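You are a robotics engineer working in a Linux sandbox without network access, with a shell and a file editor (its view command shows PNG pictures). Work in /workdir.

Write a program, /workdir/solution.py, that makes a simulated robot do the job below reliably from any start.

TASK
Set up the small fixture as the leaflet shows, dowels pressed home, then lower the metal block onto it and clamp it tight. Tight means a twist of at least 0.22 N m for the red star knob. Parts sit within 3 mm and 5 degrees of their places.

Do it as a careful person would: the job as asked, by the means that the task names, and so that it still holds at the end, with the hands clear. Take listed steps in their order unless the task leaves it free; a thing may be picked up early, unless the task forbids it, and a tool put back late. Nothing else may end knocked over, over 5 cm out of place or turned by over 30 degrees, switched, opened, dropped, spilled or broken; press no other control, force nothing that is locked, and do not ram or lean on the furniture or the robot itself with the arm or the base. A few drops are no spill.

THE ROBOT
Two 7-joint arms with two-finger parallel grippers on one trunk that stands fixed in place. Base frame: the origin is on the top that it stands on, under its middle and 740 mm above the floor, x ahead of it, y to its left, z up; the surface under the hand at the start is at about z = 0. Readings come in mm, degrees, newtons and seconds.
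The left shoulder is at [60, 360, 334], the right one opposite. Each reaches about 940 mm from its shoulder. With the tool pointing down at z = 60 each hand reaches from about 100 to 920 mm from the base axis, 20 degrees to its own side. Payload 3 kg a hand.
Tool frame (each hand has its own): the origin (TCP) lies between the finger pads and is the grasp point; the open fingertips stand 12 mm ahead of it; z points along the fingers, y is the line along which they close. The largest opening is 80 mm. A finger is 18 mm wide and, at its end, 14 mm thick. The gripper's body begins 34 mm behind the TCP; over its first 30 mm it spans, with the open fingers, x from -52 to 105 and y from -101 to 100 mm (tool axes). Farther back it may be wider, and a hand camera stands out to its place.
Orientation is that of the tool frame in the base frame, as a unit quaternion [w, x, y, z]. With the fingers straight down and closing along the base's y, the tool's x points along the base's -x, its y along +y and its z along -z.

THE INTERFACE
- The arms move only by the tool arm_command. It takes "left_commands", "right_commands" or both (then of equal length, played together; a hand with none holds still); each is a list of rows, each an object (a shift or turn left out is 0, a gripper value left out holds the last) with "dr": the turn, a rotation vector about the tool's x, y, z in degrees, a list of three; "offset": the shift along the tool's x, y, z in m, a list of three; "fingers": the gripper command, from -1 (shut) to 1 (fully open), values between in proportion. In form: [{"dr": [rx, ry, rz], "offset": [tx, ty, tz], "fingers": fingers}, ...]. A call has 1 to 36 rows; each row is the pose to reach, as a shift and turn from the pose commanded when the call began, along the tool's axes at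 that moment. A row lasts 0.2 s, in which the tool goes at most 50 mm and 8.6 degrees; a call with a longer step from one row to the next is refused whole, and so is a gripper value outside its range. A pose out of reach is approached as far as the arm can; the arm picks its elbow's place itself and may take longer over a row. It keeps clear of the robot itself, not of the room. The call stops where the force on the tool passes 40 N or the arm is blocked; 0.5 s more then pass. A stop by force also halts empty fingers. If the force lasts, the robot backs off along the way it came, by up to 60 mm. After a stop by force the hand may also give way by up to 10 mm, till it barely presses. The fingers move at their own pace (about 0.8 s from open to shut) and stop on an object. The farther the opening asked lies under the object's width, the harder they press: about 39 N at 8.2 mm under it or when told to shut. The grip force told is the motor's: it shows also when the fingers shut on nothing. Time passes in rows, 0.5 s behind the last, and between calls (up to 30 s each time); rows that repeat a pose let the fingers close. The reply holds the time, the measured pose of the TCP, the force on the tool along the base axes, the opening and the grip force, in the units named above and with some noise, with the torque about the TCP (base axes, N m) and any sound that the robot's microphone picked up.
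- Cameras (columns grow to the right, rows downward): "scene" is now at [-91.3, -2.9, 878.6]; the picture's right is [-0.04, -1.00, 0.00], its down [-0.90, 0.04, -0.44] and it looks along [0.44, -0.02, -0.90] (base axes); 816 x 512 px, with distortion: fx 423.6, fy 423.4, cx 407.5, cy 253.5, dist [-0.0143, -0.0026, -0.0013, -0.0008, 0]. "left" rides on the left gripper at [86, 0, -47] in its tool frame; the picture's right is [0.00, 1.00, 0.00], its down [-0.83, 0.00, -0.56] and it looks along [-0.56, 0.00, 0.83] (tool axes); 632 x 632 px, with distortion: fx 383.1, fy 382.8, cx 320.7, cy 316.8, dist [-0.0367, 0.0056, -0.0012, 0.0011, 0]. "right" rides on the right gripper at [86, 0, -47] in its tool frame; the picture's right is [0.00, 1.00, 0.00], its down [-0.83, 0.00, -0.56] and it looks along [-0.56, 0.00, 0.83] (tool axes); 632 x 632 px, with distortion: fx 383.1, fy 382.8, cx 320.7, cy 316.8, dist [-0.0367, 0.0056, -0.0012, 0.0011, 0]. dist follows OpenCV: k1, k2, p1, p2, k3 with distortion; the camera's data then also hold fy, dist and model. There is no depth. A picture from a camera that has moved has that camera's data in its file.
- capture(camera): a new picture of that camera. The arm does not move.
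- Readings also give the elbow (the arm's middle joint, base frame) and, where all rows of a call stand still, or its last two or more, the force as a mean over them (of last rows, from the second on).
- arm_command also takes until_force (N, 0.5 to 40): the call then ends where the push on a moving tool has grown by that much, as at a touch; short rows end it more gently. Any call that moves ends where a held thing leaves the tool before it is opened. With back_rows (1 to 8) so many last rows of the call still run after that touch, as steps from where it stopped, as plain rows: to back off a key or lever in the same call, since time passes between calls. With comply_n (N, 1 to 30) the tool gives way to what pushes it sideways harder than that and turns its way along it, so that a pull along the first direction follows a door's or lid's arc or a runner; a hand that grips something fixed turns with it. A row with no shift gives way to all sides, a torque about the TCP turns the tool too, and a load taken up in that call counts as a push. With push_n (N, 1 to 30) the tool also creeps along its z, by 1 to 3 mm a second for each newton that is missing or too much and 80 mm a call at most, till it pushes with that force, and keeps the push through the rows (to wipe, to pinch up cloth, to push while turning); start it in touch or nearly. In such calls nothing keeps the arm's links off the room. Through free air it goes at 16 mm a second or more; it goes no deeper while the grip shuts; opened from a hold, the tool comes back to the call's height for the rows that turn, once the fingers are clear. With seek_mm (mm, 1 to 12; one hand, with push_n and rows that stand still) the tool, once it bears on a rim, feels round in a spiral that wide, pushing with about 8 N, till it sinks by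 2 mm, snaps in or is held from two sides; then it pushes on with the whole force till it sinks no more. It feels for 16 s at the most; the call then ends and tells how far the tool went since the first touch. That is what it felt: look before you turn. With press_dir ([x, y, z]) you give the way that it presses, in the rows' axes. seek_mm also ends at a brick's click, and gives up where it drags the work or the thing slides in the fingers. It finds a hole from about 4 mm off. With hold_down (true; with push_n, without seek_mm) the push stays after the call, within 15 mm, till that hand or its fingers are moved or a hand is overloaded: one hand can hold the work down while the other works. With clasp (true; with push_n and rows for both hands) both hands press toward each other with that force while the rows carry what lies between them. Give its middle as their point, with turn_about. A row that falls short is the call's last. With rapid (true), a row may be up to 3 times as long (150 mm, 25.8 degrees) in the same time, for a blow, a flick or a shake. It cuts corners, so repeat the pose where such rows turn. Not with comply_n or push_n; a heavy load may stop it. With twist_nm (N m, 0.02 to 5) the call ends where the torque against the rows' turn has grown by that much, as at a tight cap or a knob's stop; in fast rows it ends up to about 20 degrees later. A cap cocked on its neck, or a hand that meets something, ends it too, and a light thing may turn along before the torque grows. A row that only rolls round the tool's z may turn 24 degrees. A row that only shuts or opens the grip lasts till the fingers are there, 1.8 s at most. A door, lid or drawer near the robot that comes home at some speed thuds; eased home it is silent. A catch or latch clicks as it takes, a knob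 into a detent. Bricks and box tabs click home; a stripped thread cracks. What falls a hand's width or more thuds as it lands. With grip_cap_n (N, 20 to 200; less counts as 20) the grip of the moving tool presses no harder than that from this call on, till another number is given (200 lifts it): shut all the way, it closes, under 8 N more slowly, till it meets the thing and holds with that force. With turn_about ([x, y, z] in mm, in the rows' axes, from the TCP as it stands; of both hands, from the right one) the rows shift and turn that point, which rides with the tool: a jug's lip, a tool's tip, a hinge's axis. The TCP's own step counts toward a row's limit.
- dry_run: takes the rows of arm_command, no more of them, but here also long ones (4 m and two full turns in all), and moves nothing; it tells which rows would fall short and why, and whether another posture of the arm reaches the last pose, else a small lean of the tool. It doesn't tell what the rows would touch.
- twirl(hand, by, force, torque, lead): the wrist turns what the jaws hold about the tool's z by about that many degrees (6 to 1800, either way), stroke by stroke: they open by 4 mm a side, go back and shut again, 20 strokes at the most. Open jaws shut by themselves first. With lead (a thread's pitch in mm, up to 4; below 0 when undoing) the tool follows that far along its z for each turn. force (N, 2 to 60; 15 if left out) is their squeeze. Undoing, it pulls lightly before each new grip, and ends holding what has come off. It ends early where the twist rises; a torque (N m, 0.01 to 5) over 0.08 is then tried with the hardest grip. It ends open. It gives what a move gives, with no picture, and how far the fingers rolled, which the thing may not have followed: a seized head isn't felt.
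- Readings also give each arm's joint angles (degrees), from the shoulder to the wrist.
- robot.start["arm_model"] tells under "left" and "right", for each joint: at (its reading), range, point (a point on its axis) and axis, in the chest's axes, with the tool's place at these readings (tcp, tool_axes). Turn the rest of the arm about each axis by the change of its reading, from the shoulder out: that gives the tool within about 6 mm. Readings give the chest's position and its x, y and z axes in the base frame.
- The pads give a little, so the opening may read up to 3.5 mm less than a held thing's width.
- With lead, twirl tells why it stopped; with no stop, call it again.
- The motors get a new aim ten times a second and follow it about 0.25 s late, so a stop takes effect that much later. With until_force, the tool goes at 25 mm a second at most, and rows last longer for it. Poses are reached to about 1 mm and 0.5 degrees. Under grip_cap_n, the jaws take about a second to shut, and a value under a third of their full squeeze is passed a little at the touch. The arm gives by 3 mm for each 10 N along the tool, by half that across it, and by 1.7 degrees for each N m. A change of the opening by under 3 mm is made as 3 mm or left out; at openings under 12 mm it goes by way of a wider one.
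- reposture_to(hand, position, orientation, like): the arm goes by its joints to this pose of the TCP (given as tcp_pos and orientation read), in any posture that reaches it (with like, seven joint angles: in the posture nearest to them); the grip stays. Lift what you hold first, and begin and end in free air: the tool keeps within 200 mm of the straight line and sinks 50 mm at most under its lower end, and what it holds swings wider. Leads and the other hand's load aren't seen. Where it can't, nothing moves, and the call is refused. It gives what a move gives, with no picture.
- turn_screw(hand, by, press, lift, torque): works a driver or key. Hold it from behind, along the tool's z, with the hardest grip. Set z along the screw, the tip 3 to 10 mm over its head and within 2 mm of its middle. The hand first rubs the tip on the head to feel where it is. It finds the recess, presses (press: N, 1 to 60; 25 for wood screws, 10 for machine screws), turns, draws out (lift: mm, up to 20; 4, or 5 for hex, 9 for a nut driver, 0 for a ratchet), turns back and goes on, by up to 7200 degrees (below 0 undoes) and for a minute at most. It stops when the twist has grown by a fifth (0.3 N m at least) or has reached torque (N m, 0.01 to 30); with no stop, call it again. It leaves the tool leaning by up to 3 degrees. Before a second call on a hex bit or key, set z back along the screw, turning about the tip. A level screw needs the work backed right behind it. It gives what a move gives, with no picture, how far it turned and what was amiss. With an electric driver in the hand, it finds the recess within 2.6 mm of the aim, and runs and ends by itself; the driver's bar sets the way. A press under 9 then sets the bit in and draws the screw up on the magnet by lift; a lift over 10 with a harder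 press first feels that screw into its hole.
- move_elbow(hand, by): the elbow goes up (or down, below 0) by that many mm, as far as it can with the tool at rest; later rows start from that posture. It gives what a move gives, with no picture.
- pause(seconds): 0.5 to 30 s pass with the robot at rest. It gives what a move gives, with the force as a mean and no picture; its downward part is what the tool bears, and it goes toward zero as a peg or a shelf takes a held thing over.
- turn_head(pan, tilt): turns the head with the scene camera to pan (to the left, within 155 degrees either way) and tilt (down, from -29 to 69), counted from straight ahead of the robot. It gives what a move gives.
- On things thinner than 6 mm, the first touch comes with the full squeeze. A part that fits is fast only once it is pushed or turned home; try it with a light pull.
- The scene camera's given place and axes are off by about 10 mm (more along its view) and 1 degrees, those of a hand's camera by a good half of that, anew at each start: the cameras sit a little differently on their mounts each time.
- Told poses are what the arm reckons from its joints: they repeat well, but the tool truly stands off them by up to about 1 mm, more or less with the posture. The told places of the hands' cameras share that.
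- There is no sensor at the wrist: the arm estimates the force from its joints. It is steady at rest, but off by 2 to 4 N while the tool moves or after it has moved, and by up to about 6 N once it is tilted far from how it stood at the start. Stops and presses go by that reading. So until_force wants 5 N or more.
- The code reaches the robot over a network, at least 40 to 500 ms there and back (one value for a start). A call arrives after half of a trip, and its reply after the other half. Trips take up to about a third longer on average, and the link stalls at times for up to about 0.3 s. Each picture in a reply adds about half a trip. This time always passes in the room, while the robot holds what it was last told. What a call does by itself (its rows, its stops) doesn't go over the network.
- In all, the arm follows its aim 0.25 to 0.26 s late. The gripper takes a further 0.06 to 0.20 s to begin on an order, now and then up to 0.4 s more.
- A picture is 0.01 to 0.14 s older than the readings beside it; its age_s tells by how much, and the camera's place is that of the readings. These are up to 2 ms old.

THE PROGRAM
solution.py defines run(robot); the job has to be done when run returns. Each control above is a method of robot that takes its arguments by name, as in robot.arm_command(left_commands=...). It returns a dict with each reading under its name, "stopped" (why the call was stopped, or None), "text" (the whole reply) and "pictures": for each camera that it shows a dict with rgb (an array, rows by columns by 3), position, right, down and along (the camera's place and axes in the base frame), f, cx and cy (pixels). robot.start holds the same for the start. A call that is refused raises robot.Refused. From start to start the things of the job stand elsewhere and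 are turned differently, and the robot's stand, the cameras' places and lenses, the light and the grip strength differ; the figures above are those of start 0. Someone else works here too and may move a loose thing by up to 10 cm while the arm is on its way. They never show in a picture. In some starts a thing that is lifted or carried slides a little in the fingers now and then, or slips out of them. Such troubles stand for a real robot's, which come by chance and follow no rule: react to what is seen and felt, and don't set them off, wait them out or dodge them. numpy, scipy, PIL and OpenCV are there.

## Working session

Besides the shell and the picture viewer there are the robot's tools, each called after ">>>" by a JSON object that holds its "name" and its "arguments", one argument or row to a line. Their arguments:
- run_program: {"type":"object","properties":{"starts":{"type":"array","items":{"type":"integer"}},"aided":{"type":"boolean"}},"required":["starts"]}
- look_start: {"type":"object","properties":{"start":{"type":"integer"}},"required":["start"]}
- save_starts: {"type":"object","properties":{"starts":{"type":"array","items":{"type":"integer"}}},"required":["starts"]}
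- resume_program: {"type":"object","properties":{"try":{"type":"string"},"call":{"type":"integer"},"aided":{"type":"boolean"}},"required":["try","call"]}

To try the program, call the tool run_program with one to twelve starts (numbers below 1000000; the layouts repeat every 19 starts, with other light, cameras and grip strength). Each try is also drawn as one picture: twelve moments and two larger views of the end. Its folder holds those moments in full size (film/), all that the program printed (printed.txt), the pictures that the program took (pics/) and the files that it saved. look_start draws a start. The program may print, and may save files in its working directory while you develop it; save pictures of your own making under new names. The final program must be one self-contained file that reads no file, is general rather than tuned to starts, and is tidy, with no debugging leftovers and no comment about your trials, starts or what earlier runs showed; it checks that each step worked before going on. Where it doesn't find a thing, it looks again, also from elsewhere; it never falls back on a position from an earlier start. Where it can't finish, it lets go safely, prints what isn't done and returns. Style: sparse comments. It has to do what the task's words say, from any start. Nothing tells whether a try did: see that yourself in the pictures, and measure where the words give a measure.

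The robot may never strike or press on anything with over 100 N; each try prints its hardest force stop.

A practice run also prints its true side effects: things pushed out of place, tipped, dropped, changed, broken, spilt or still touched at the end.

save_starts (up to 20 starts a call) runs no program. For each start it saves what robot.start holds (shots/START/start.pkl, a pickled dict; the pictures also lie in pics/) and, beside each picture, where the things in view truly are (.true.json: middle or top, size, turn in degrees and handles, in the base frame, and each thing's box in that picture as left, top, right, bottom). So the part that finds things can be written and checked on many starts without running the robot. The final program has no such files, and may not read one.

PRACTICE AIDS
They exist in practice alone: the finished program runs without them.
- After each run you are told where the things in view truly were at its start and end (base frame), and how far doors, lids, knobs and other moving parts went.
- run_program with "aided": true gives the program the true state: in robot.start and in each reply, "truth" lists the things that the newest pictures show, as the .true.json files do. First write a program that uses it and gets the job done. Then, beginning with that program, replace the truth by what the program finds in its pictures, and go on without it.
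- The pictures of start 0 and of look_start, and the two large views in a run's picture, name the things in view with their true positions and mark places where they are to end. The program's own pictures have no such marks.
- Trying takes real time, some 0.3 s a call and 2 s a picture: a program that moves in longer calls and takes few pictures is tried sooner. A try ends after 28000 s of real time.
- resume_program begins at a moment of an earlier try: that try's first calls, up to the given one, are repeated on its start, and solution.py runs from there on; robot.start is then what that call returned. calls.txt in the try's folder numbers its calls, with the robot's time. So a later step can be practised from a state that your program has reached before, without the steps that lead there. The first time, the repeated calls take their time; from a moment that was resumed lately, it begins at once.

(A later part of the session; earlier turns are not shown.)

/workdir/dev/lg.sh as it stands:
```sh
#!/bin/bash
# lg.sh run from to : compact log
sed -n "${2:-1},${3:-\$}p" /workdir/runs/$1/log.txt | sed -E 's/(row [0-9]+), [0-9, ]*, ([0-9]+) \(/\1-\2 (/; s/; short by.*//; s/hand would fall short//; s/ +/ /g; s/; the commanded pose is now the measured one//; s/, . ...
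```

```bash
cd /workdir && cat dev/debug.py; cat dev/mk.sh; ls runs/048_start120/ | head -50; W=190 dev/lg.sh 048_start120 1 120
```

```text
import pickle, time, functools
np.set_printoptions(suppress=True, precision=1, linewidth=200)
NAMES = {'pallet plate': 'plate', 'metal block': 'block', 'clamp strap': 'strap', 'thin dowel': 'thin', 'thick dowel': 'thick',
         'red star knob': 'knob', 'leaflet': 'leaflet', 'dowel holder': 'holder'}
DBG = dict(n=0, depth=0, job=None, stack=[], calls=0, clock=0)
_LOG = open('log.txt', 'w'); _print = print
def _log(*a): _print(' ' * DBG['depth'], *a, file=_LOG, flush=True)
def print(*a):
    _log('PRINT', *a)
    if str(a[0]).startswith(('Trouble', 'Not', 'Done')): _print(*a)
def _short(x):
    if isinstance(x, Arm): return x.side
    if isinstance(x, np.ndarray) and x.shape == (4, 4): return f'<{x[:3, 3]} y{heading(x):.1f}>'
    if isinstance(x, np.ndarray) and x.shape == (3,): return str(x)
    if isinstance(x, tuple): return '(' + ', '.join(_short(y) for y in x) + ')'
    return str(x)[:40] if isinstance(x, (str, int, float, bool, type(None), np.floating)) else type(x).__name__
class _Robot:
    def __init__(s, r): s.r = r; s.start = r.start; s.Refused = r.Refused
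    def __getattr__(s, k):
        f = getattr(s.r, k)
        def g(**kw):
            DBG['calls'] += 1
            try: r = f(**kw)
            except s.Refused as e: _log('REFUSED', k, e); raise
            DBG['clock'] = r.get('clock', DBG['clock'])
            if k == 'dry_run':
                if 'fall short' in r['text']: _log('dry_run:', r['text'][:200].replace('\n', ' '))
            elif k == 'capture':
                DBG['n'] += 1; cam = kw['camera']; job = DBG['job']; arm = next((a for a in job.arms if a.side == cam), None)
                tag = [t for t in DBG['stack'] if t not in ('look_at',)][-1:]
                d = dict(pic=r['pictures'][cam], truth=r.get('truth'), things=dict(job.things), members=dict(job.members), shift=job.scene_shift)
                if arm: d.update(mount=arm.mount, tool=arm.pose, opening=arm.opening, fixture=arm.fixture, held=arm.held, grip=arm.grip)
                pickle.dump(d, open(f"{DBG['n']:03d}_{cam[0]}_{''.join(tag)}.pkl", 'wb'))
                t = [(t['centre'], t['yaw'], t['tilt']) for t in r.get('truth') or [] if NAMES.get(t['name']) == DBG.get('part')]
                _log(f"pic {DBG['n']:03d} {cam} #{DBG['calls']}", *t)
            else:
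                h = kw.get('hand') or ('left' if 'left_commands' in kw else 'right')
                extra = [l for l in r['text'].split('\n') if not l.startswith(('left_', 'right_', 'chest', 'head', 'clock', 'left joints', 'right joints', 'stops so far', 'hardest press'))]
                _log(f"#{DBG['calls']} t{DBG['clock']:.0f} {k[:6]} {h[0]}", np.array(r[h + '_tcp_pos']), 'f', np.array(r[h + '_contact_force']), *(['mz', r[h + '_moment'][2]] if 'turn_on' in DBG['stack'] else []), 'o', r[h + '_gripper_width'], 'q', np.round(r[h + '_joint angles']).astype(int),
                     {a: b for a, b in kw.items() if not a.endswith('commands') and a not in ('hand', 'position', 'orientation', 'like')} or '', ' | '.join(extra)[:330].replace('; the commanded pose now lies on the row\'s line, as far along as the tool got', '').replace('the force on the tool changed by as much as was asked', 'TOUCH'))
            return r
        return g
def _trace(cls, names):
    for n in names.split():
        if not hasattr(cls, n): continue
        def wrap_(f, n=n):
            def g(self, *a, **k):
                if n == 'mount':
                    DBG['part'] = a[0]
                    state = dict(things=self.things, members=self.members, scene_shift=self.scene_shift, arms=[(x.mount, x.fixture) for x in self.arms], start={k: v for k, v in self.robot.start.items() if k != 'pictures'})
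                    pickle.dump(state, open(f"state_{a[0]}_{DBG['calls']}.st", 'wb'))
                _log('>', n, *map(_short, a[:3])); DBG['depth'] += 1; DBG['stack'].append(n)
                try:
                    r = f(self, *a, **k)
                    if n in ('measure', 'turn_on') or n == 'find_grip' and not r: _log('PRINT', n, _short(r))
                    elif r is not None and n not in ('look_at', 'go_to_best'): _log('=', r if n == 'survey' else _short(r))
                    if n == 'calibrate': _log(untwist(a[0].fixture), untwist(a[0].mount))
                    if n == 'inspect': _log(_short(self.things[a[0]]))
                    if n in ('pick', 'watch'): _log('grip', a[0].grip[:3, 3], a[0].grip[:3, 2] * 100)
                    return r
                finally: DBG['depth'] -= 1; DBG['stack'].pop()
            return g
        setattr(cls, n, wrap_(getattr(cls, n)))
_trace(Job, 'survey search calibrate inspect bring carry_off drag pick put_down put_back let_go watch lower press mount recover tighten confirm locate hunt uncover tow set_right find_grip measure turn_on')
_fit = fit
def fit(view, members, T, *a, **k):
    U, q = _fit(view, members, T, *a, **k)
    if DBG['stack'] and (DBG['stack'][-1] in ('pick',) or DBG['stack'][-1] == 'measure' or DBG['stack'][-1] == 'watch' and 'fixture' in members):
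        _log('fit', '+'.join(members), U[:3, 3] - T[:3, 3], untwist(inv(T) @ U)[3:], 'q %.2f' % q, 'at', U[:3, 3])
    return U, q
_best = Hunt.best
def _best2(self, seeds, leaning):
    T, q = _best(self, seeds, leaning); _log('PRINT best', leaning, _short(T), T is not None and T[2, :3] * 100, 'q %.2f' % q); return T, q
Hunt.best = _best2
_init = Job.__init__
def _init2(self, robot):
    DBG['job'] = self; _init(self, _Robot(robot))
Job.__init__ = _init2

_work = Job.work
def _work2(self):
    if self.robot.start['clock'] < 1: return _work(self)
    path, *fallen = open('/workdir/dev/resume.txt').read().split(); self.fallen = set(fallen)
    st = pickle.load(open(path, 'rb'))
    self.things, self.members, self.scene_shift = st['things'], st['members'], st['scene_shift']
    for a, (m, f) in zip(self.arms, st['arms']): a.mount, a.fixture = m, f
    self.prepare = self.survey
    first = path.split('state_')[1].split('_')[0]
    global STEPS
    STEPS = {k: STEPS[k] for k in list(STEPS)[list(STEPS).index(first):]}
    _work(self)
Job.work = _work2

class _Quit(BaseException): pass
_persist = Job.persist
def _persist2(self, step, remedy, tries):
    return _persist(self, step, remedy, min(tries, 7))
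Job.persist = _persist2
#!/bin/bash
cd /workdir; python3 - "$@" <<'PY'
import sys,glob
parts=[open(f).read().rstrip('\n')+'\n' for f in sorted(glob.glob('src/[1-9]_*.py'))+sys.argv[1:]]
open('solution.py','w').write('\n\n'.join(parts))
compile(open('solution.py').read(),'solution.py','exec')
PY
001_s_survey.pkl
002_l_calibrate.pkl
003_l_calibrate.pkl
004_l_calibrate.pkl
005_l_calibrate.pkl
006_r_calibrate.pkl
007_r_calibrate.pkl
008_r_calibrate.pkl
009_r_calibrate.pkl
010_s_survey.pkl
011_l_inspect.pkl
012_r_pick.pkl
013_r_pick.pkl
014_s_survey.pkl
015_r_inspect.pkl
016_r_pick.pkl
017_r_pick.pkl
018_r_watch.pkl
019_r_measure.pkl
020_s_survey.pkl
021_l_inspect.pkl
022_r_pick.pkl
023_r_pick.pkl
024_r_watch.pkl
025_r_measure.pkl
026_r_confirm.pkl
027_r_measure.pkl
028_s_survey.pkl
029_l_inspect.pkl
030_s_survey.pkl
031_l_inspect.pkl
032_r_pick.pkl
033_r_pick.pkl
034_s_survey.pkl
035_r_inspect.pkl
036_r_pick.pkl
037_r_pick.pkl
038_r_watch.pkl
039_r_measure.pkl
040_s_survey.pkl
041_l_inspect.pkl
042_l_pick.pkl
043_l_pick.pkl
044_l_watch.pkl
045_l_watch.pkl
046_l_watch.pkl
047_l_put_back.pkl
048_l_put_down.pkl
049_s_survey.pkl
050_r_hunt.pkl
#1 t1 l [614. -29.2 400.2] f [ 0.4 -1.1 0.5] o 80.0 q [31 22 5 78 -2 80 36] 
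#2 t3 r [ 411.5 -412.4 400.1] f [-0.9 -0.7 0.8] o 80.0 q [ -8 -37 0 143 0 74 -8] 
#4 t10 l [428.4 618. 399.8] f [-0.2 -0.2 0. ] o 80.0 q [ 1 -23 -32 129 -13 72 -24] 
#5 t11 repost l [428.4 617.6 400.2] f [-0.4 1. 0.1] o 80.0 q [-17 -20 -16 129 -6 71 -30] 
#6 t13 repost l [428.3 617.7 399.7] f [-0.1 0.4 -0.1] o 80.0 q [-34 -19 -1 129 0 70 -35] 
#8 t17 r [ 429.1 -618.3 399.7] f [-1.8 -0.7 -1.2] o 80.0 q [-15 -20 -18 129 -6 70 -30] 
#9 t19 repost r [ 428.7 -617.7 399.7] f [-1.3 -0.2 -0.4] o 80.0 q [-34 -19 0 129 0 70 -35] 
pic 001 scene #10
= []
> calibrate left
#13 t35 l [349.3 29. 205.6] f [0.2 0.4 0.4] o 80.0 q [ 2 6 40 131 17 68 32] 
#14 t36 l [349.3 29.1 205.5] f [0.4 0.2 0.8] o 80.0 q [ 2 6 39 131 17 68 32] 
pic 002 left #15
#18 t41 l [302.7 14.6 206.2] f [1.1 1. 0.6] o 80.0 q [ 2 -15 50 150 39 45 66] 
pic 003 left #19
#22 t49 l [318. 89.9 178.8] f [ 0.9 -1.4 -0.5] o 80.0 q [ 18 -16 31 160 14 35 -54] 
pic 004 left #23
#26 t54 l [332.8 43.4 206.6] f [-0.6 0.5 -0.4] o 80.0 q [ 15 -12 39 150 -11 42 -74] 
pic 005 left #27
[275.3 0.5 0.3 -0. 0. -0.1] [-0.5 6.7 -2.5 0.1 0.1 0.3]
> calibrate right
#29 t63 l [425.5 619.5 399.8] f [ 0.5 -1.1 0.6] o 80.0 q [-31 -20 -4 130 -1 70 -34] 
#30 t64 l [429.5 617.2 399.5] f [-1.1 -0.4 -0.1] o 80.0 q [-31 -19 -4 129 -1 70 -34] 
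#33 t74 r [337.7 0.3 206.2] f [0.3 0.4 0.8] o 80.0 q [ -1 9 46 130 16 66 37] 
#34 t75 r [336.9 0.4 205.4] f [ 0.5 -0.2 0.7] o 80.0 q [ -1 9 46 130 16 66 37] 
pic 006 right #35
#38 t80 r [291.7 15.1 206.9] f [ 0.3 -2.2 -0.3] o 80.0 q [ 4 -11 52 147 35 43 73] 
pic 007 right #39
#42 t88 r [305.5 -60.3 178.4] f [-1.1 -0.6 0.2] o 80.0 q [ 18 -13 35 158 14 34 -49] 
pic 008 right #43
#46 t93 r [321.6 -14.3 207.4] f [-0.5 -1.2 -0.7] o 80.0 q [ 18 -8 39 146 -14 44 -68] 
pic 009 right #47
[274.1 -0.2 0.1 -0. 0.1 0.1] [ -1.8 3. -12.7 1. -0.2 -0.1]
> mount plate
> bring plate
> inspect plate
#49 t104 r [ 429.1 -617.3 402.8] f [-1.4 0. -0.9] o 80.0 q [-30 -19 -4 129 -2 71 -34] 
#50 t106 r [ 428.9 -618.3 399.8] f [-0.8 -0.2 -1.4] o 80.0 q [-30 -20 -4 130 -2 70 -34] 
pic 010 scene #51 ([76.0, 140.0, 9.0], -46.0, 0)
= []
#54 t117 l [150.8 101.6 136.9] f [ 1.5 0.6 -0.9] o 80.0 q [ 11 1 47 153 21 69 14] 
#55 t119 l [129.7 108.1 121.6] f [1. 1.3 0.1] o 80.0 q [ 12 2 48 155 22 66 14] 
pic 011 left #56 ([76.0, 140.0, 9.0], -46.0, 0)
<[ 76.5 140.9 9.1] y44.4>
#58 t128 l [416.6 597.2 400.9] f [0. 0. 0.3] o 80.0 q [-31 -22 -2 132 -2 72 -34] 
#59 t130 l [428.4 618.6 400.3] f [ 0.1 -1.8 1. ] o 80.0 q [-32 -19 -3 129 -1 70 -34] 
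dry_run: right : row 32-35 (row 32: the arm would meet the other arm
> carry_off plate generator
dry_run: right : row 31-34 (row 31: the arm would meet the other arm
dry_run: left : row 23-25 (row 23: the arm would meet the robot's body
5  dry_run: left : row 23-26 (row 23: joint 4 at its end (1 is at the shoulder)
dry_run: right : row 31, 32 (row 31: the arm would meet the other arm
dry_run: left : row 23-26 (row 23: joint 4 at its end (1 is at the shoulder)
dry_run: right : row 32-35 (row 32: the arm would meet the other arm
dry_run: left : row 23-26 (row 23: joint 4 at its end (1 is at the shoulder)
> pick right plate <[ 76.5 140.9 9.1] y44.4>
#77 t173 r [ 428.8 -618.4 399.7] f [-1.1 -0.7 -1.4] o 72.0 q [-30 -20 -4 130 -2 70 -34] 
#79 t182 r [241.7 28.7 186.4] f [-0.7 -1.2 0.1] o 72.0 q [ 20 -8 46 150 10 36 -33] 
#80 t186 r [ 67.9 149.3 64.5] f [-0.2 -1.6 -1.3] o 72.0 q [ 48 29 37 133 -38 28 -19] 
pic 012 right #81 ([76.0, 140.0, 9.0], -46.0, 0)
fit plate [-1.3 -0.5 0.4] [0. 0. 0.2] q 0.83 at [ 75.2 140.4 9.4]
#82 t189 r [ 66.3 149.5 36. ] f [-0.4 -1.2 -0.3] o 72.0 q [ 51 33 33 131 -42 26 -16] {'until_force': 10} 
#83 t191 r [ 67. 149.2 18.9] f [ 0. -0.3 -0.9] o 72.0 q [ 53 36 30 130 -45 25 -14] {'until_force': 10} 
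#84 t193 r [ 66.7 148.2 14.2] f [ 0.5 -1.1 -1.5] o 72.0 q [ 54 36 30 130 -45 24 -13] {'until_force': 10} 
pic 013 right #85 ([76.0, 140.0, 9.0], -46.0, 0)
fit plate [ 0. -0. 0.2] [-0. 0. -0.] q 0.70 at [ 75.2 140.4 9.6]
#86 t195 r [ 66.7 148.2 14.4] f [-0.3 -2.9 0.9] o 55.9 q [ 53 36 30 130 -45 24 -14] 
#87 t197 r [ 67. 148.3 38.7] f [-0.1 -1. -5.9] o 55.9 q [ 51 33 33 132 -42 26 -16] 
grip [11.5 -0. 4.9] [ -0.5 0. -100. ]
> put_down right <[ 523. -411.6 13.5] y-75.6>
#89 t207 r [ 425.1 -134. 221.3] f [-0.2 -1.3 -4.7] o 55.9 q [ 6 -12 27 149 7 42 18] 
#90 t214 r [ 522.7 -411.6 38.4] f [-0.1 -1.5 -4.5] o 55.9 q [-16 23 8 142 -11 16 77] 
#91 t218 r [ 523.3 -411.7 14.4] f [ 0.4 -0.6 -3.1] o 55.9 q [-14 27 6 141 -12 12 78] {'until_force': 8} stopped in row 16 (right hand): TOUCH
> let_go right
#92 t219 r [ 523.4 -411.7 14.4] f [ 0.3 -0.5 0.1] o 65.9 q [-14 27 6 141 -12 12 78] 
#93 t221 r [ 523.7 -412.1 59.6] f [-0.3 -1. -0.5] o 65.9 q [-16 19 8 143 -9 18 76] 
= True
> inspect plate
#95 t226 r [ 428.8 -617.9 399.7] f [0.3 0.7 0.2] o 65.9 q [-26 -20 -8 129 -3 70 -32] 
pic 014 scene #96 ([520.0, -400.0, 9.0], 105.0, 0)
= []
#98 t231 r [ 428.1 -618.2 399.4] f [ 0.8 0.3 -0.6] o 80.0 q [-26 -20 -8 129 -3 70 -32] 
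#100 t238 r [ 520.3 -435.4 135.9] f [-1.5 -1.9 0.3] o 80.0 q [-22 11 5 136 38 48 43] 
pic 015 right #101 ([520.0, -400.0, 9.0], 105.0, 0)
<[ 519.1 -400.4 9.1] y-165.3>
> pick right plate <[ 519.1 -400.4 9.1] y-165.3>
#104 t242 r [ 520.2 -435.4 135.9] f [-1.4 -1.8 0.2] o 71.9 q [-22 11 5 136 38 48 43] 
#106 t245 r [ 524. -417.9 65.9] f [-1.4 -1.1 -0.1] o 71.9 q [-23 24 9 131 32 46 34] 
pic 016 right #107 ([520.0, -400.0, 9.0], 105.0, 0)
fit plate [-0.3 -0.7 0. ] [0. 0. 0.1] q 0.91 at [ 518.9 -401.1 9.1]
#108 t248 r [ 523.5 -418. 38.6] f [-0.8 -2.1 -0.1] o 71.9 q [-23 28 9 130 33 43 33] {'until_force': 10} 
#109 t250 r [ 523.3 -418.8 22.1] f [-0.1 -3. 0.4] o 71.9 q [-24 30 10 130 33 41 32] {'until_force': 10} 
#110 t251 r [ 523.5 -418.8 16.4] f [-1.2 -2.6 0.6] o 71.9 q [-24 31 10 129 33 40 31] {'until_force': 10} 
pic 017 right #111 ([520.0, -400.0, 9.0], 105.0, 0)
fit plate [-0. 0.1 0.1] [-0. 0. 0.] q 0.72 at [ 518.9 -401. 9.2]
#112 t254 r [ 523.6 -419.1 16.5] f [-1.3 -2.7 0. ] o 56.0 q [-23 31 10 129 33 41 31] 
#113 t256 r [ 523.4 -418.3 41.6] f [-0.3 -1.6 -4.6] o 56.0 q [-23 27 9 130 33 43 33] 
grip [12.4 -0. 15.7] [ 50. 0. -86.6]
= (right, <[ 0. 0. 59.] y-0.0>)
> lower right <[ 0. 0. 59.] y-0.0>
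#115 t266 r [339.8 -33.7 203.6] f [-0.9 0.7 -4.2] o 56.0 q [ 13 9 39 127 -10 76 -3] 
#116 t269 r [274.5 17.4 101.4] f [-0.3 0. -3.7] o 56.0 q [ 22 26 42 128 -31 66 -2] 
> watch right
pic 018 right #117 ([274.0, -2.0, 94.0], -90.0, 0)
> find_grip right View
= True
fit fixture [-0.2 0.3 0.3] [-0. -0. 0.1] q 1.00 at [273.9 0.1 0.4]
= <[273.9 0.1 0.4] y0.2>
grip [12.6 0.6 15.6] [ 49.7 -0.2 -86.8]
#118 t272 r [273.6 19.2 89.3] f [-0.4 1.2 -4.3] o 56.0 q [ 23 27 42 129 -33 64 -1] {'until_force': 12} 
#119 t274 r [275. 18.6 83.5] f [-1.1 0.6 -3.8] o 56.0 q [ 24 28 41 128 -34 64 -1] {'until_force': 12} 
#120 t275 r [274.7 19. 79.8] f [-0.9 0.7 -3.9] o 56.0 q [ 24 29 40 128 -34 65 0] {'until_force': 12} 
#121 t278 r [274.7 19.4 66.5] f [1.1 0.1 2.7] o 56.0 q [ 25 31 39 127 -36 63 1] {'until_force': 10} 
```

```bash
cd /workdir && W=190 dev/lg.sh 048_start120 121 215; ls runs/048_start120/*.st
```

```text
= <[ 0. 0. 59.] y-0.0>
> let_go right
#122 t280 r [274.7 19.4 66.5] f [-1.6 0.7 1.2] o 66.0 q [ 25 30 39 127 -36 63 1] 
#123 t282 r [274.5 18.7 109.7] f [-0.5 -0.4 0.6] o 66.0 q [ 23 24 43 129 -31 66 -3] 
> confirm right plate <[ 0. 0. 59.] y-0.0>
> measure right plate <[ 0. 0. 59.] y-0.0>
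pic 019 right #124 ([275.0, 0.0, 59.0], -90.0, 0)
fit fixture [ 0.4 -0.2 -0.5] [-0. 0. 0.] q 0.94 at [274.6 -0.5 -0.5]
fit plate [-0.5 0.6 0.7] [-0.1 0.1 -0. ] q 0.96 at [274.2 0.1 59.3]
fit plate [-0.4 0.6 3.7] [-0.1 0.1 -0. ] q 0.96 at [274.2 0.1 59.3]
fit plate [-0.5 0.6 -2.3] [-0.1 0.1 -0. ] q 0.96 at [274.2 0.1 59.3]
PRINT measure [-0.4 0.6 0.7]
> mount thin
> bring thin
> inspect thin
#126 t293 r [ 462.7 -512.5 348.5] f [-0.2 0. -1.1] o 66.0 q [-24 -18 5 134 -2 69 -38] 
#127 t295 r [ 428.3 -617.2 400.4] f [-0.5 -0.5 -1.8] o 66.0 q [-31 -20 -3 130 -1 70 -34] 
pic 020 scene #128 ([298.0, 193.0, 6.0], -25.0, 90)
= []
#131 t306 l [330.5 177.7 132. ] f [0.2 0. 0.5] o 80.0 q [ 0 2 33 149 1 60 3] 
pic 021 left #132 ([298.0, 193.0, 6.0], -25.0, 90)
<[298. 193.8 6. ] y62.2>
#134 t315 l [429.2 617.4 400.4] f [ 0.3 -0.4 0.2] o 80.0 q [-30 -20 -4 129 -2 70 -34] 
dry_run: right : row 29-34 (row 29: the arm would meet the other arm
> pick right thin <[298. 193.8 6. ] y62.2>
#139 t322 r [ 428.5 -617. 400.4] f [-0.7 -0.5 -1.5] o 27.9 q [-31 -20 -3 130 -1 70 -34] 
#141 t332 r [ 405.6 -103.1 217.4] f [ 1.4 -1. -0.9] o 27.9 q [ 19 -8 14 146 19 48 -122] 
#142 t338 r [301.7 201.5 67.2] f [ 1. 0.2 -0.9] o 27.9 q [ 46 47 25 91 -17 69 -166] 
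pic 022 right #143 ([298.0, 193.0, 6.0], -25.0, 90)
fit thin [-1.4 -0.8 0. ] [ 0.1 0. -0. ] q 0.60 at [296.7 193.1 6. ]
#144 t341 r [299.6 199.5 38. ] f [ 0.3 0.4 -0.5] o 27.9 q [ 46 50 24 91 -18 66 -165] {'until_force': 10} 
#145 t343 r [300.9 200.1 21.4] f [-0.8 0.5 -0.6] o 27.9 q [ 46 52 24 90 -19 65 -165] {'until_force': 10} 
#146 t344 r [299.5 200.4 16. ] f [-0.9 0.6 -0.6] o 27.9 q [ 47 52 24 90 -20 64 -164] {'until_force': 10} 
pic 023 right #147 ([298.0, 193.0, 6.0], -25.0, 90)
fit thin [-0.9 -1.4 0.1] [ 0.3 0. -0. ] q 0.58 at [295.8 191.6 6.1]
#148 t347 r [299.6 200.4 16.1] f [-0.6 0.8 -0.5] o 10.7 q [ 47 52 24 90 -20 64 -164] 
#149 t349 r [299.6 200.1 40.9] f [-1. 1.4 -1.2] o 10.7 q [ 46 50 25 91 -19 66 -164] 
grip [-3.5 0. 12.3] [ 92.9 -0. -37.1]
= (right, <[ 0. 33. 74.5] y-45.0>)
> lower right <[ 0. 33. 74.5] y-45.0>
#151 t356 r [268.2 39.8 115.8] f [-2.6 -1.8 1.1] o 10.7 q [ 95 32 -14 120 -43 83 -27] 
> watch right
pic 024 right #152 ([275.0, 33.0, 109.0], 126.0, 0)
> find_grip right View
= True
fit fixture+plate [-0.6 0.2 -0.2] [-0.1 -0.2 -0.1] q 0.99 at [273.5 -0.1 -0.2]
= <[273.5 -0.1 -0.2] y-0.0>
grip [-6.9 0.5 10. ] [100. 0. -2.5]
#153 t361 r [266.3 41.3 101.2] f [-4.3 -2.5 2.4] o 10.7 q [100 47 -15 109 -45 99 -25] {'until_force': 12} 
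#154 t362 r [267.6 40.2 94.2] f [-3.4 -3.1 1.6] o 10.7 q [100 48 -16 109 -45 98 -25] {'until_force': 12} 
#155 t364 r [266.7 40.6 92.2] f [-3.1 -3.4 2.2] o 10.7 q [100 48 -16 109 -44 98 -25] {'until_force': 12} 
#156 t367 r [266. 41.4 84.8] f [-3.6 -3.3 5.1] o 10.7 q [100 49 -15 109 -44 97 -24] {'until_force': 8} stopped in row 9 (right hand): TOUCH
= <[ 0. 33. 77.9] y-45.0>
> let_go right
#157 t368 r [265.9 41.4 84.8] f [-3.3 -3.6 3.3] o 20.5 q [100 49 -15 109 -44 97 -24] 
#158 t370 r [265.7 41.4 129.8] f [-4.6 -3.3 2.2] o 20.5 q [101 42 -16 112 -46 100 -26] 
> confirm right thin <[ 0. 33. 77.9] y-45.0>
> measure right thin <[ 0. 33. 77.9] y-45.0>
pic 025 right #159 ([265.0, 40.0, 74.0], 35.0, 90)
fit fixture+plate [-0.5 0.2 -0.4] [-0.1 -0. -0.2] q 0.99 at [273.7 -0. -0.3]
fit thin [-0.5 0.8 -2.3] [-0.1 -0.1 -0. ] q 0.19 at [273.3 33.9 75.2]
fit thin [-0.1 0.4 -0.7] [-0. -0. -0.] q 0.19 at [273.6 33.4 73.8]
fit thin [-1.2 1.1 -2.6] [ 0.4 -0.1 0. ] q 0.12 at [272.6 34.2 77.9]
PRINT measure None
dry_run: right : row 5-12 (row 5: the arm would meet the other arm
#162 t381 r [ 471.8 -484.6 347.5] f [-0.3 0.5 -1.6] o 20.5 q [ 50 -21 -54 127 -28 86 -26] 
#163 t384 r [ 428.6 -618. 400.9] f [-0.6 -0.9 -1.1] o 20.5 q [ 33 -38 -55 127 -31 79 -9] 
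#164 t386 move_e r [ 428.6 -617. 400.8] f [ 0. -1. -0.7] o 20.5 q [ -9 -21 -22 129 -9 71 -28] {'by': 400} right hand out of reach, approached as far as the arm can: row 1
#165 t387 repost r [ 428.7 -617.6 399.9] f [ 0. -1.3 -0.5] o 20.5 q [-21 -20 -12 129 -5 71 -31] 
#166 t389 repost r [ 428.4 -618.5 400. ] f [-0.3 -1.5 -0.6] o 20.5 q [-33 -20 -2 129 -1 70 -34] 
#168 t391 r [ 428.5 -618.1 400.3] f [-0.1 -1.4 -0.6] o 80.0 q [-33 -20 -2 129 -1 70 -34] 
#170 t400 r [315.7 -14.4 244.6] f [ 0. -0.9 0.5] o 80.0 q [ 12 -12 44 141 -2 56 -49] 
#171 t402 r [273.4 34.9 208.2] f [-0.3 -0.7 0.3] o 80.0 q [ 15 -3 50 139 -13 52 -46] 
pic 026 right #172 ([265.0, 40.0, 74.0], 35.0, 90)
> measure right thin <[ 0. 33. 77.9] y-45.0>
pic 027 right #173 ([265.0, 40.0, 74.0], 35.0, 90)
fit fixture+plate [0. 0.1 0.1] [-0. 0. -0.1] q 1.00 at [274.1 -0.1 0.2]
fit thin [-0.7 -2.4 -2.9] [ 0.1 0.1 -0. ] q 0.40 at [273.5 30.5 75.2]
fit thin [-0.7 -2.2 -1.5] [ 0.2 0.1 -0. ] q 0.53 at [273.5 30.7 73.6]
fit thin [-0.7 -1.8 -1.3] [ 0.2 0. -0. ] q 0.40 at [273.5 31.1 79.8]
PRINT measure [-0.7 -2.2 -4.5]
> press thin
#175 t406 r [273.4 34.8 208.1] f [-0.4 -0.6 0.1] o 0.0 q [ 15 -3 50 139 -13 52 -46] 
#177 t408 r [274.9 32.9 119.2] f [-0.2 -0.9 -1.2] o 0.0 q [ 16 10 43 147 -16 26 -48] 
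#178 t411 r [273.9 32.6 107.1] f [ 0.2 -0.5 -1.4] o 0.0 q [ 17 12 41 147 -19 25 -45] 
#179 t413 r [274.2 32.8 99.8] f [ 0.4 -0.4 -0.4] o 0.0 q [ 18 14 40 146 -22 25 -43] 
#180 t415 r [274.1 32.9 98. ] f [ 0.1 -0.5 -0.4] o 0.0 q [ 19 14 39 146 -22 24 -43] 
#181 t416 r [274.1 32.8 97.1] f [-0.2 -0.8 -0.5] o 0.0 q [ 17 15 41 146 -24 25 -42] 
#182 t418 r [274.4 32.9 95.4] f [ 0.1 -0.4 -0.4] o 0.0 q [ 17 15 40 146 -24 24 -41] 
#183 t420 r [274.5 32.6 94.4] f [ 0.1 -0.7 -0.6] o 0.0 q [ 17 15 40 146 -24 24 -41] 
#184 t422 r [274.3 32.7 93.1] f [ 0. -0.3 -0.8] o 0.0 q [ 18 15 40 146 -25 24 -41] 
#185 t423 r [274.2 32.8 92.1] f [-0.3 -0.1 -0.4] o 0.0 q [ 18 16 40 146 -25 24 -41] 
#186 t425 r [274.4 32.8 91.9] f [ 0.2 -0.9 2.2] o 0.0 q [ 18 16 40 146 -25 24 -41] 
#187 t427 r [274.7 33. 91.9] f [-0.1 -2.3 5.6] o 0.0 q [ 18 16 40 146 -25 24 -41] 
runs/048_start120/state_block_1159.st
runs/048_start120/state_block_303.st
runs/048_start120/state_block_363.st
runs/048_start120/state_block_439.st
runs/048_start120/state_block_585.st
runs/048_start120/state_block_771.st
runs/048_start120/state_block_962.st
runs/048_start120/state_plate_47.st
runs/048_start120/state_thick_193.st
runs/048_start120/state_thin_124.st
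```

```bash
cd /workdir && cat src/4_arm.py; sed -n 1,140p src/1_geometry.py
```

```text
# ---------------------------------------------------------------- arms

CAMERA = pose((86, 0, -47), pitch=-34.2) @ pose(yaw=90)
ROBOT_BOXES = ([post(0, 0, 50, 0, 92), box(-100, 84, -28, 28, 88, 112), box(-50, 18, -18, 18, 112, 400)]
               + [b for y in (360, -360) for b in (box(-100, 80, y - 98, y + 98, 0, 20), post(60, y, 68, 0, 110),
                                                   post(60, y, 58, 110, 240), post(60, y, 90, 240, 420))])


class Chain:
    """The joints of one arm, for many postures at once."""

    def __init__(self, model, chest):
        self.points = np.array(model["point"]) + chest
        self.axes = np.array(model["axis"]) / norm(model["axis"], axis=1)[:, None]
        # The forearm bulges along the sixth axis, so that joint's point is put there.
        self.points[5] += 55 * self.axes[5]
        self.at = np.array(model["at"])
        self.low, self.high = np.array(model["range"]).T
        self.tip = pose(np.array(model["tcp"]) + chest)
        self.tip[:3, :3] = Rotation.from_matrix(np.array(model["tool_axes"]).T).as_matrix()
        self.shoulder = self.points[1]
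        self.hand = np.sign(self.axes[0, 2])

    def forward(self, q):
        """The tool's poses, and the joints' points and axes."""
        R, t = np.tile(np.eye(3), (len(q), 1, 1)), np.zeros((len(q), 3))
        points, axes = [], []
        for j in range(7):
            points.append(R @ self.points[j] + t)
            axes.append(R @ self.axes[j])
            R = R @ Rotation.from_rotvec(np.outer(q[:, j] - self.at[j], self.axes[j]), degrees=True).as_matrix()
            t = points[-1] - R @ self.points[j]
        poses = np.tile(np.eye(4), (len(q), 1, 1))
        poses[:, :3, :3], poses[:, :3, 3] = R, t
        return poses @ self.tip, np.stack(points, 1), np.stack(axes, 1)

    def polar(self, T, wrist=None):
        """A tool pose around the shoulder: radius, bearing, and the heading as far as the wrist is or can be wound."""
        x, y = T[:2, 3] - self.shoulder[:2]
        bearing = np.degrees(np.arctan2(y, x))
        middle = bearing - self.hand * ((self.low[6] + self.high[6]) / 2 if wrist is None else wrist)
        return np.array([np.hypot(x, y), bearing, middle + wrap(heading(T) - middle)])

    def solve(self, poses):
        """Plain elbow-up postures for the poses, and their play: how far from a joint's end or a straight joint."""
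        poses = np.array(poses)
        _, bearing, yaw = np.array([self.polar(T) for T in poses]).T
        q = np.tile([0.0, 10, 0, 120, 0, 60, 0], (len(poses), 1))
        q[:, 0], q[:, 6] = self.hand * bearing, self.hand * (bearing - yaw)
        # The robot swings its elbow out when it reaches inward.
        swing = 40 * ramp(q[:, 0], -25, 15)
        for _ in range(30):
            reached, points, axes = self.forward(q)
            turn = Rotation.from_matrix(poses[:, :3, :3] @ reached[:, :3, :3].transpose(0, 2, 1)).as_rotvec()
            error = np.c_[(poses - reached)[:, :3, 3] / 300, turn]
            J = np.concatenate([np.cross(axes, reached[:, None, :3, 3] - points) / 300, axes], 2).transpose(0, 2, 1)
            ease = np.radians(0.3 * (np.clip(q, self.low + 25, self.high - 25) - q))
            ease[:, 2] += np.radians(0.15 * (swing - q[:, 2]))
            pull = np.linalg.solve(J @ J.transpose(0, 2, 1) + 2e-4 * np.eye(6), error[..., None] - J @ ease[..., None])
            step = np.degrees((J.transpose(0, 2, 1) @ pull)[..., 0] + ease)
            q = np.clip(q + step / np.maximum(1, np.abs(step).max(1, keepdims=True) / 20), self.low, self.high)
        play = np.c_[q - self.low, self.high - q, np.maximum(q[:, 5] - 5, 3), q[:, 3] - 38].min(1)
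        return q, np.where(norm(error, axis=1) < 0.01, play, -1), points

    def sweep(self, a, b, wrist, blend):
        """Poses on the straight way from a to b, bent where it comes too near to the robot's own posts.

        The lean of a fades out, and that of b comes in, over the share `blend` of the way.
        """
        start, end = self.polar(a, wrist), self.polar(b)
        spin, length = end[2] - start[2], norm(b[:3, 3] - a[:3, 3])
        leans = [untwist(inv(tool(T[:3, 3], heading(T))) @ T) for T in (a, b)]
        own, path = self.shoulder[:2], []
        steps = max(length / 30, abs(spin) / 12, norm(leans[1] - leans[0]) / 8, 15 * (1 - blend))
        for t in np.linspace(0, 1, int(steps) + 2):
            lean = leans[0] * ramp(t, blend, 0) + leans[1] * ramp(t, 1 - blend, 1)
            T = tool(a[:3, 3] + (b - a)[:3, 3] * t, start[2] + spin * t) @ twist(lean)
            bends = [(own, min(430, start[0] + (end[0] - start[0]) * t))]
            bends += [(centre, min(radius, norm(a[:2, 3] - centre) + 2 * length * t,
                                   norm(b[:2, 3] - centre) + 2 * length * (1 - t)))
                      for centre, radius in ((own, 330), (own * (1, -1), 330), (np.zeros(2), 230))]
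            for centre, radius in bends:
                T[:2, 3] += (T[:2, 3] - centre) * max(0, radius / norm(T[:2, 3] - centre) - 1)
            path.append(T)
        return path


class Arm:
    """One arm: its latest readings, its camera's mount, and what it holds."""

    def __init__(self, robot, side):
        self.robot, self.side = robot, side
        self.chain = Chain(robot.start["arm_model"][side], np.array(robot.start["chest position"]))
        self.outward = np.sign(self.chain.shoulder[1])
        self.home = tool(apply(pose((*self.chain.shoulder[:2], 400), 35 * self.outward), (450, 0, 0)), 0)
        self.mount, self.fixture = np.eye(4), None
        self.held, self.grip, self.gripped = None, None, 0
        self.tried = []
        self.read(robot.start)

    def read(self, reply):
        w, x, y, z = reply[self.side + "_orientation"]
        self.pose = pose(reply[self.side + "_tcp_pos"])
        self.pose[:3, :3] = Rotation.from_quat([x, y, z, w]).as_matrix()
        self.force = np.array(reply[self.side + "_contact_force"])
        self.moment = np.array(reply[self.side + "_moment"])
        self.opening = reply[self.side + "_gripper_width"]
        self.joints = np.array(reply[self.side + "_joint angles"])
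        self.stopped = reply["stopped"]

    def rows(self, poses):
        rows, turn = [], np.zeros(3)
        for T in poses:
            v = untwist(inv(self.pose) @ T)
            long_way = v[3:] * (1 - 360 / (norm(v[3:]) + 1e-9))
            turn = long_way if norm(v[3:]) > 1 and norm(long_way - turn) < norm(v[3:] - turn) else v[3:]
            rows.append({"offset": (v[:3] / 1000).tolist(), "dr": turn.tolist()})
        return rows

    def command(self, rows, **options):
        self.read(self.robot.arm_command(**{self.side + "_commands": rows}, **options))

    def follow(self, path, step=30, turn=7.5, settle=1, **options):
        """Runs through the poses in rows of at most `step` mm. Tells whether nothing stopped it."""
        poses, last = [], self.pose
        for T in path:
            v = untwist(inv(last) @ T)
            n = int(max(norm(v[:3]) / step, norm(v[3:]) / turn)) + 1
            poses += [last @ twist(v * k / n) for k in range(1, n + 1)]
            last = T
        poses += poses[-1:] * settle
        while poses:
            count = 1
            while count < min(36, len(poses)) and norm(untwist(inv(self.pose) @ poses[count])[3:]) < 150:
                count += 1
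            self.command(self.rows(poses[:count]), **options)
            gap = untwist(inv(self.pose) @ poses[count - 1])
            if self.stopped or norm(gap[:3]) > 12 or norm(gap[3:]) > 5:
                return False
            poses = poses[count:]
        return True

    def can_follow(self, *paths):
        """Asks the robot whether it can run through the paths, one after the other."""
        each = 36 // len(paths)
        poses = [path[round(k)] for path in paths for k in np.linspace(len(path) - 1, 0, min(each, len(path)))[::-1]]
        try:
            return "fall short" not in self.robot.dry_run(**{self.side + "_commands": self.rows(poses)})["text"]
        except self.robot.Refused:
            return False

    def holds(self):
        return bool(self.held) and self.opening > self.gripped - 4

    def load(self):
        return placed(self.grip, SHAPES[self.held].boxes) if self.held else []

    def set_opening(self, opening):
        if abs(opening - self.opening) > 1:
            self.command([{"fingers": float(np.clip(opening / 40 - 1, -1, 1))}] * 2)

    def cover(self):
        return placed(self.pose, PALM[:1] + finger_boxes(self.opening))

    def joint_points(self):
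        return self.chain.forward(self.joints[None])[1][0]

    def body(self):
        """Rough boxes around the arm's links."""
        joints = [*self.joint_points()[[1, 3, 4]], self.pose[:3, 3]]
        return [post(x, y, 65, z - 65, z + 65) for a, b in zip(joints, joints[1:]) for x, y, z in np.linspace(a, b, 6)]

    def view(self):
        return View(self.robot.capture(camera=self.side)["pictures"][self.side], self.mount, self.cover())

    def raise_elbow(self):
        """Raises an elbow that has swung far aside."""
        if self.chain.solve([self.pose])[2][0, 3, 2] - self.joint_points()[3, 2] > 40:
            with contextlib.suppress(self.robot.Refused):
                self.read(self.robot.move_elbow(hand=self.side, by=400))

    def off_plain(self, goal):
        return self.chain.solve([goal])[0][0] - self.joints

    def postures_to(self, goal, step):
        """The joints' way to the plain posture at the goal, with the TCP kept near the straight line."""
        off = self.off_plain(goal)
        t = np.linspace(0, 1, int(np.abs(off).max() / 20) + 2)[1:, None]
        q, line = self.joints + off * t, self.pose[:3, 3] + (goal - self.pose)[:3, 3] * t ** 0.5
        for _ in range(5 if np.abs(off[:3]).max() < 70 else 0):
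            reached, points, axes = self.chain.forward(q)
            J = np.cross(axes, reached[:, None, :3, 3] - points)[:, :4]
            pull = np.linalg.solve(J.transpose(0, 2, 1) @ J + 3e4 * np.eye(3), (line - reached[:, :3, 3])[..., None])
            q[:, :4] += np.degrees(J @ pull)[..., 0]
        q = np.clip([self.joints, *q], self.chain.low, self.chain.high)
        return np.vstack([np.linspace(a, b, int(np.abs(b - a).max() / step) + 2)[1:] for a, b in zip(q, q[1:])])

    def unwind(self, goal):
        """Goes by the joints, in small steps, to the plain posture at the goal. Tells whether it could."""
        postures = self.postures_to(goal, 30)
        for q, T in zip(postures, [*self.chain.forward(postures)[0][:-1], goal]):
            x, y, z, w = Rotation.from_matrix(T[:3, :3]).as_quat().tolist()
            try:
                self.read(self.robot.reposture_to(hand=self.side, position=T[:3, 3].tolist(),
                                                  orientation=[w, x, y, z], like=q.tolist()))
            except self.robot.Refused:
                return False
            if self.stopped:
                raise Trouble(f"the {self.side} arm was stopped on its way")
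        return True
"""Sets up the small fixture as its leaflet shows and clamps the metal block on it.

Lengths are in mm and angles in degrees. A pose is a 4 x 4 matrix in the base frame.
The fixture's frame lies on the table under the pallet's middle, with x toward the stud.
"""
import contextlib
import itertools

import cv2
import numpy as np
from numpy.linalg import inv, norm
from scipy.spatial.transform import Rotation


class Trouble(Exception):
    """A step did not work."""


# ---------------------------------------------------------------- poses

X, Y, Z = np.eye(3)


def pose(at=(0, 0, 0), yaw=0, pitch=0, roll=0):
    T = np.eye(4)
    T[:3, :3] = Rotation.from_euler("ZYX", [yaw, pitch, roll], degrees=True).as_matrix()
    T[:3, 3] = at
    return T


def tool(at, yaw, pitch=0):
    """The tool pointing down; a positive pitch raises the side with the camera."""
    return pose(at, yaw, 180 + pitch)


def twist(v):
    T = np.eye(4)
    T[:3, :3] = cv2.Rodrigues(np.radians(np.asarray(v[3:6], float)))[0]
    T[:3, 3] = v[:3]
    return T


def untwist(T):
    return np.r_[T[:3, 3], Rotation.from_matrix(T[:3, :3]).as_rotvec(degrees=True)]


def shifted(T, by):
    T = T.copy()
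    T[:3, 3] += by
    return T


def raised(T, height):
    return shifted(T, (0, 0, height))


def apply(T, points):
    return np.asarray(points, float) @ T[:3, :3].T + T[:3, 3]


def heading(T):
    """The turn about the vertical, told by the y axis."""
    return np.degrees(np.arctan2(-T[0, 1], T[1, 1]))


def wrap(angle, period=360):
    return (angle + period / 2) % period - period / 2


def ramp(value, low, high):
    return np.clip((value - low) / (high - low), 0, 1)


def angle_between(a, b):
    return np.degrees(np.arccos(np.clip(a @ b / norm(a) / norm(b), -1, 1)))


# ---------------------------------------------------------------- shapes

FACE_FRAMES = {"+z": pose(), "-z": pose(pitch=180), "+x": pose(pitch=90), "-x": pose(pitch=-90),
               "+y": pose(roll=-90), "-y": pose(roll=90)}


def line(a, b, n, trim=0.06):
    """Samples of an edge: rows of point and direction."""
    a, b = np.array(a, float), np.array(b, float)
    t = np.linspace(trim, 1 - trim, n)[:, None]
    return np.c_[a + (b - a) * t, np.tile((b - a) / norm(b - a), (n, 1))]


def polygon(corners, step, trim=0.06):
    corners = np.array(corners, float)
    return np.vstack([line(a, b, max(2, int(norm(b - a) / step)), trim)
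                      for a, b in zip(corners, np.roll(corners, -1, 0))])


def rectangle(x0, x1, y0, y1, z, step, trim=0.06):
    return polygon([(x0, y0, z), (x1, y0, z), (x1, y1, z), (x0, y1, z)], step, trim)


def circle(x, y, z, r, n=16):
    a = np.arange(n) * 2 * np.pi / n
    c, s = np.cos(a), np.sin(a)
    return np.c_[x + r * c, y + r * s, np.full(n, z), -s, c, np.zeros(n)]


def on_face(face, *marks):
    """Marks drawn in a frame whose z looks out of a face: rows of point, direction and normal."""
    F, marks = FACE_FRAMES[face], np.vstack(marks)
    return np.c_[apply(F, marks[:, :3]), marks[:, 3:] @ F[:3, :3].T, np.tile(F[:3, 2], (len(marks), 1))]


def holes(face, height, found):
    return on_face(face, *(circle(x, y, height, r, max(16, int(2.5 * r))) for x, y, r in found))


def corners(half):
    return np.array(list(itertools.product((-1, 1), repeat=3))) * half


def chamfered(half, by):
    return np.vstack([corners(np.array(half) - by * (1 - np.eye(3)[k])) for k in range(3)])


def turned(*rings):
    return np.vstack([circle(0, 0, z, r, 32)[:, :3] for z, r in rings])


def lobed(*rings):
    a = np.radians(np.arange(0, 360, 6))
    rays = np.c_[np.cos(a), np.sin(a)]
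    return np.vstack([np.c_[rays * (r + 1.45 * np.cos(5 * a))[:, None], np.full(60, z)] for z, r in rings])


def box(x0, x1, y0, y1, z0, z1):
    return pose(((x0 + x1) / 2, (y0 + y1) / 2, (z0 + z1) / 2)), np.abs([x1 - x0, y1 - y0, z1 - z0]) / 2


def post(x, y, r, z0, z1):
    return box(x - r, x + r, y - r, y + r, z0, z1)
```

```bash
cd /workdir && cat dev/ov.py dev/off.py; sed -n 1,140p src/2_camera.py
```

```text
import sys, pickle, glob
sys.path.insert(0, '/workdir/dev')
import numpy as np, cv2
G = {}
exec('\n'.join(open(f).read() for f in sorted(glob.glob('/workdir/src/[1-9]_*.py'))), G)
globals().update({k: v for k, v in G.items() if not k.startswith('__')})
np.set_printoptions(suppress=True, precision=2, linewidth=200)
def load(run, n):
    f, = glob.glob(f'/workdir/runs/{run}/{n:03d}_*.pkl') or glob.glob(f'/workdir/runs/{run}*/{n:03d}_*.pkl')
    d = pickle.load(open(f, 'rb'))
    if 'tool' in d: v = View(d['pic'], d['mount'], placed(d['tool'], PALM[:1] + finger_boxes(d['opening'])))
    else: v = View(d['pic']); v.pose = shifted(v.pose, d['shift'])
    return d, v
def draw(d, v, groups, centre=None, half=100, size=500, gamma=0.7):
    img = (255 * (d['pic']['rgb'] / 255.) ** gamma).astype(np.uint8)
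    c = np.array(img.shape[1::-1]) / 2 if centre is None else v.project(centre)
    s = size / (2 * half)
    M = np.array([[s, 0, size / 2 - s * c[0]], [0, s, size / 2 - s * c[1]]])
    out = cv2.warpAffine(img, M, (size, size), flags=cv2.INTER_CUBIC)
    for members, T, col in groups:
        e = visible_edges(v, members, T, [])
        for p in v.project(apply(T, e[:, :3])) @ M[:, :2].T + M[:, 2]:
            cv2.circle(out, tuple(np.round(p).astype(int)), 1, col, -1)
    return out
def save(ims, cols=3, name='/workdir/dev/a.png'):
    ims = ims + [np.zeros_like(ims[0])] * (-len(ims) % cols)
    cv2.imwrite(name, np.vstack([np.hstack(ims[i:i + cols]) for i in range(0, len(ims), cols)])[..., ::-1])
from ov import *
class Fake:
    class Refused(Exception): pass
    def __init__(s,start): s.start=start
    def dry_run(s,**k): return {'text':'ok'}
def job(path):
    st=pickle.load(open('/workdir/runs/'+path,'rb'))
    j=Job(Fake(st['start'])); j.things,j.members=st['things'],st['members']
    for a,(m,f) in zip(j.arms,st['arms']):
        a.mount,a.fixture=m,f; a.pose=a.home.copy(); a.joints=a.chain.solve([a.home])[0][0]
    j.make_way=lambda arm:None
    for a in j.arms: a.raise_elbow=lambda:None
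    return j
# ---------------------------------------------------------------- pictures

class View:
    """A picture with its camera, whose told pose is corrected by `mount`."""

    def __init__(self, picture, mount=np.eye(4), cover=()):
        u, _, vt = np.linalg.svd(np.array([picture["right"], picture["down"], picture["along"]]).T)
        self.told = pose(picture["position"])
        self.told[:3, :3] = u @ vt
        self.pose = self.told @ mount
        self.focal = np.array([picture["f"], picture.get("fy", picture["f"])])
        self.centre = np.array([picture["cx"], picture["cy"]])
        self.lens = np.array(picture.get("dist", np.zeros(5)), float)
        self.image = cv2.GaussianBlur(picture["rgb"].astype(np.float32), (0, 0), 0.7)
        self.cover = list(cover)

    @property
    def eye(self):
        return self.pose[:3, 3]

    def project(self, points, camera=None):
        camera = self.pose if camera is None else camera
        c = (np.asarray(points, float) - camera[:3, 3]) @ camera[:3, :3]
        depth = np.maximum(c[..., 2], 1)
        x, y = np.clip(c[..., 0] / depth, -1.6, 1.6), np.clip(c[..., 1] / depth, -1.6, 1.6)
        k1, k2, p1, p2, k3 = self.lens
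        r = x * x + y * y
        g = 1 + r * (k1 + r * (k2 + r * k3))
        bent = np.stack([x * g + 2 * p1 * x * y + p2 * (r + 2 * x * x),
                         y * g + p1 * (r + 2 * y * y) + 2 * p2 * x * y], -1)
        return bent * self.focal + self.centre

    def contains(self, uv, border=5):
        height, width = self.image.shape[:2]
        return (uv >= border).all(-1) & (uv[..., 0] < width - border) & (uv[..., 1] < height - border)

    def sample(self, uv, image=None):
        uv = uv.astype(np.float32)
        return cv2.remap(self.image if image is None else image, uv[..., 0], uv[..., 1], cv2.INTER_LINEAR,
                         borderMode=cv2.BORDER_REPLICATE)

    def find_edges(self, points, directions, reach):
        """The best edge within `reach` pixels across each sample: its place, normal and strength."""
        uv = self.project(points)
        along = self.project(points + 0.1 * directions) - uv
        along /= norm(along, axis=1)[:, None] + 1e-12
        normal = np.c_[-along[:, 1], along[:, 0]]
        steps = np.arange(-reach - 1.5, reach + 1.6, 0.5)
        centres = uv[:, None] + normal[:, None] * steps[:, None]
        profile = np.mean([self.sample(centres + k * along[:, None]) for k in range(-2, 3)], 0)
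        slope = norm(profile[:, 2:] - profile[:, :-2], axis=2)
        steps, inner = steps[1:-1], slope[:, 1:-1]
        score = inner * ((inner >= slope[:, :-2]) & (inner > slope[:, 2:])) * np.exp(-0.5 * (steps[1:-1] / reach) ** 2)
        rows, best = np.arange(len(uv)), score.argmax(1) + 1
        before, peak, after = (slope[rows, best + k] for k in (-1, 0, 1))
        bend = np.minimum(before - 2 * peak + after, -1e-6)
        offset = steps[best] + np.clip(0.25 * (before - after) / bend, -0.3, 0.3)
        return uv + normal * offset[:, None], normal, peak * (score.max(1) > 0)


def own_edges(view, shape, T):
    """Samples of the marks and the outline that a shape shows to the view."""
    eye = apply(inv(T), view.eye)
    sight = eye - shape.marks[:, :3]
    parts = [shape.marks[(sight * shape.marks[:, 6:]).sum(1) > 0.2 * norm(sight, axis=1), :6]]
    if shape.hull is None:
        parts[0] = parts[0][~hidden(eye, parts[0][:, :3] + (0, 0, 3), shape.boxes[1:], 1.5)]
    elif ((apply(T, shape.hull) - view.eye) @ view.pose[:3, 2]).min() > 10:
        uv = view.project(apply(T, shape.hull))
        ring = cv2.convexHull(uv.astype(np.float32), returnPoints=False)[:, 0]
        for a, b in zip(ring, np.roll(ring, -1)) if len(ring) > 2 else ():
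            n = min(40, int(norm(uv[a] - uv[b]) / 4) + 1)
            parts.append(line(shape.hull[a], shape.hull[b], n, 0.5 / n))
    return np.vstack(parts)


def visible_edges(view, members, T, boxes):
    """Edge samples that the view can see of a group: its members' names with their poses in it."""
    found = []
    for name, place in members.items():
        edges = own_edges(view, SHAPES[name], T @ place)
        edges = np.c_[apply(place, edges[:, :3]), edges[:, 3:] @ place[:3, :3].T]
        points = apply(T, edges[:, :3])
        others = boxes_of({other: T @ P for other, P in members.items() if other != name})
        covered = hidden(view.eye, points, [*view.cover, *boxes, *others], 1.5)
        found.append(edges[view.contains(view.project(points)) & ~covered])
    return np.vstack(found)


def solve(misfit, x, spread, scale, rounds=3):
    """Robust least squares for pixel misfits, with x held near zero by its spread."""
    hold = np.diag((0.5 * max(1, scale) / np.asarray(spread, float)) ** 2)
    for _ in range(rounds):
        r = misfit(x)
        J = np.stack([(misfit(x + 0.01 * e) - r) / 0.01 for e in np.eye(len(x))], 1)
        weighted = J.T * (0.2 / (1 + (r / scale) ** 2))
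        x = x - np.linalg.solve(weighted @ J + hold, weighted @ r + hold @ x)
    return x


def match(view, members, T, boxes, reach):
    """Pairs a group's samples with edges. Gives the samples' count and a misfit function of pose and camera."""
    edges = visible_edges(view, members, T, boxes)
    if len(edges) < 8:
        return 0, lambda T, camera=None: np.zeros(0)
    found, normal, strength = view.find_edges(apply(T, edges[:, :3]), edges[:, 3:] @ T[:3, :3].T, reach)
    good = strength > 2.5
    points, found, normal = edges[good, :3], found[good], normal[good]
    return len(edges), lambda T, camera=None: ((view.project(apply(T, points), camera) - found) * normal).sum(1)


def fit(views, members, T, spread, boxes=(), reaches=(8, 5, 3, 2, 1.5), about=None):
    """Moves a pose, by `spread` in the frame `about`, onto the pictures' edges. Gives it and the share that fits."""
    about = pose(T[:3, 3]) if about is None else about
    rest, x = inv(about) @ T, np.zeros(6)

    def misfit(x):
        return np.concatenate([pair(about @ twist(x) @ rest) for pair in pairs])

    for reach in reaches:
        counts, pairs = zip(*(match(view, members, about @ twist(x) @ rest, boxes, reach) for view in views))
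        if not sum(counts):
            return T, 0.0
        x = solve(misfit, x, spread, max(0.5, reach / 3))
    return about @ twist(x) @ rest, float((np.abs(misfit(x)) < 1).sum() / sum(counts))


def calibrate(views, fixture, boxes):
    """The fixture's pose and the camera's true mount from views that were each fitted to the fixture alone."""
    spread = [30, 30, 0.3, 0.15, 0.15, 10, 10, 10, 20, 1.5, 1.5, 1.5]
    pairs = [match(view, alone("fixture"), own, boxes, 2)[1] for view, own in views]
    x = np.zeros(12)
    for scale in (10, 3, 1, 0.5):
        def misfit(x):
            return np.concatenate([pair(fixture @ twist(x), view.told @ twist(x[6:]))
                                   for pair, (view, _) in zip(pairs, views)])
        x = solve(misfit, x, spread, scale)
    return fixture @ twist(x), twist(x[6:]), float(np.median(np.abs(misfit(x))))
```

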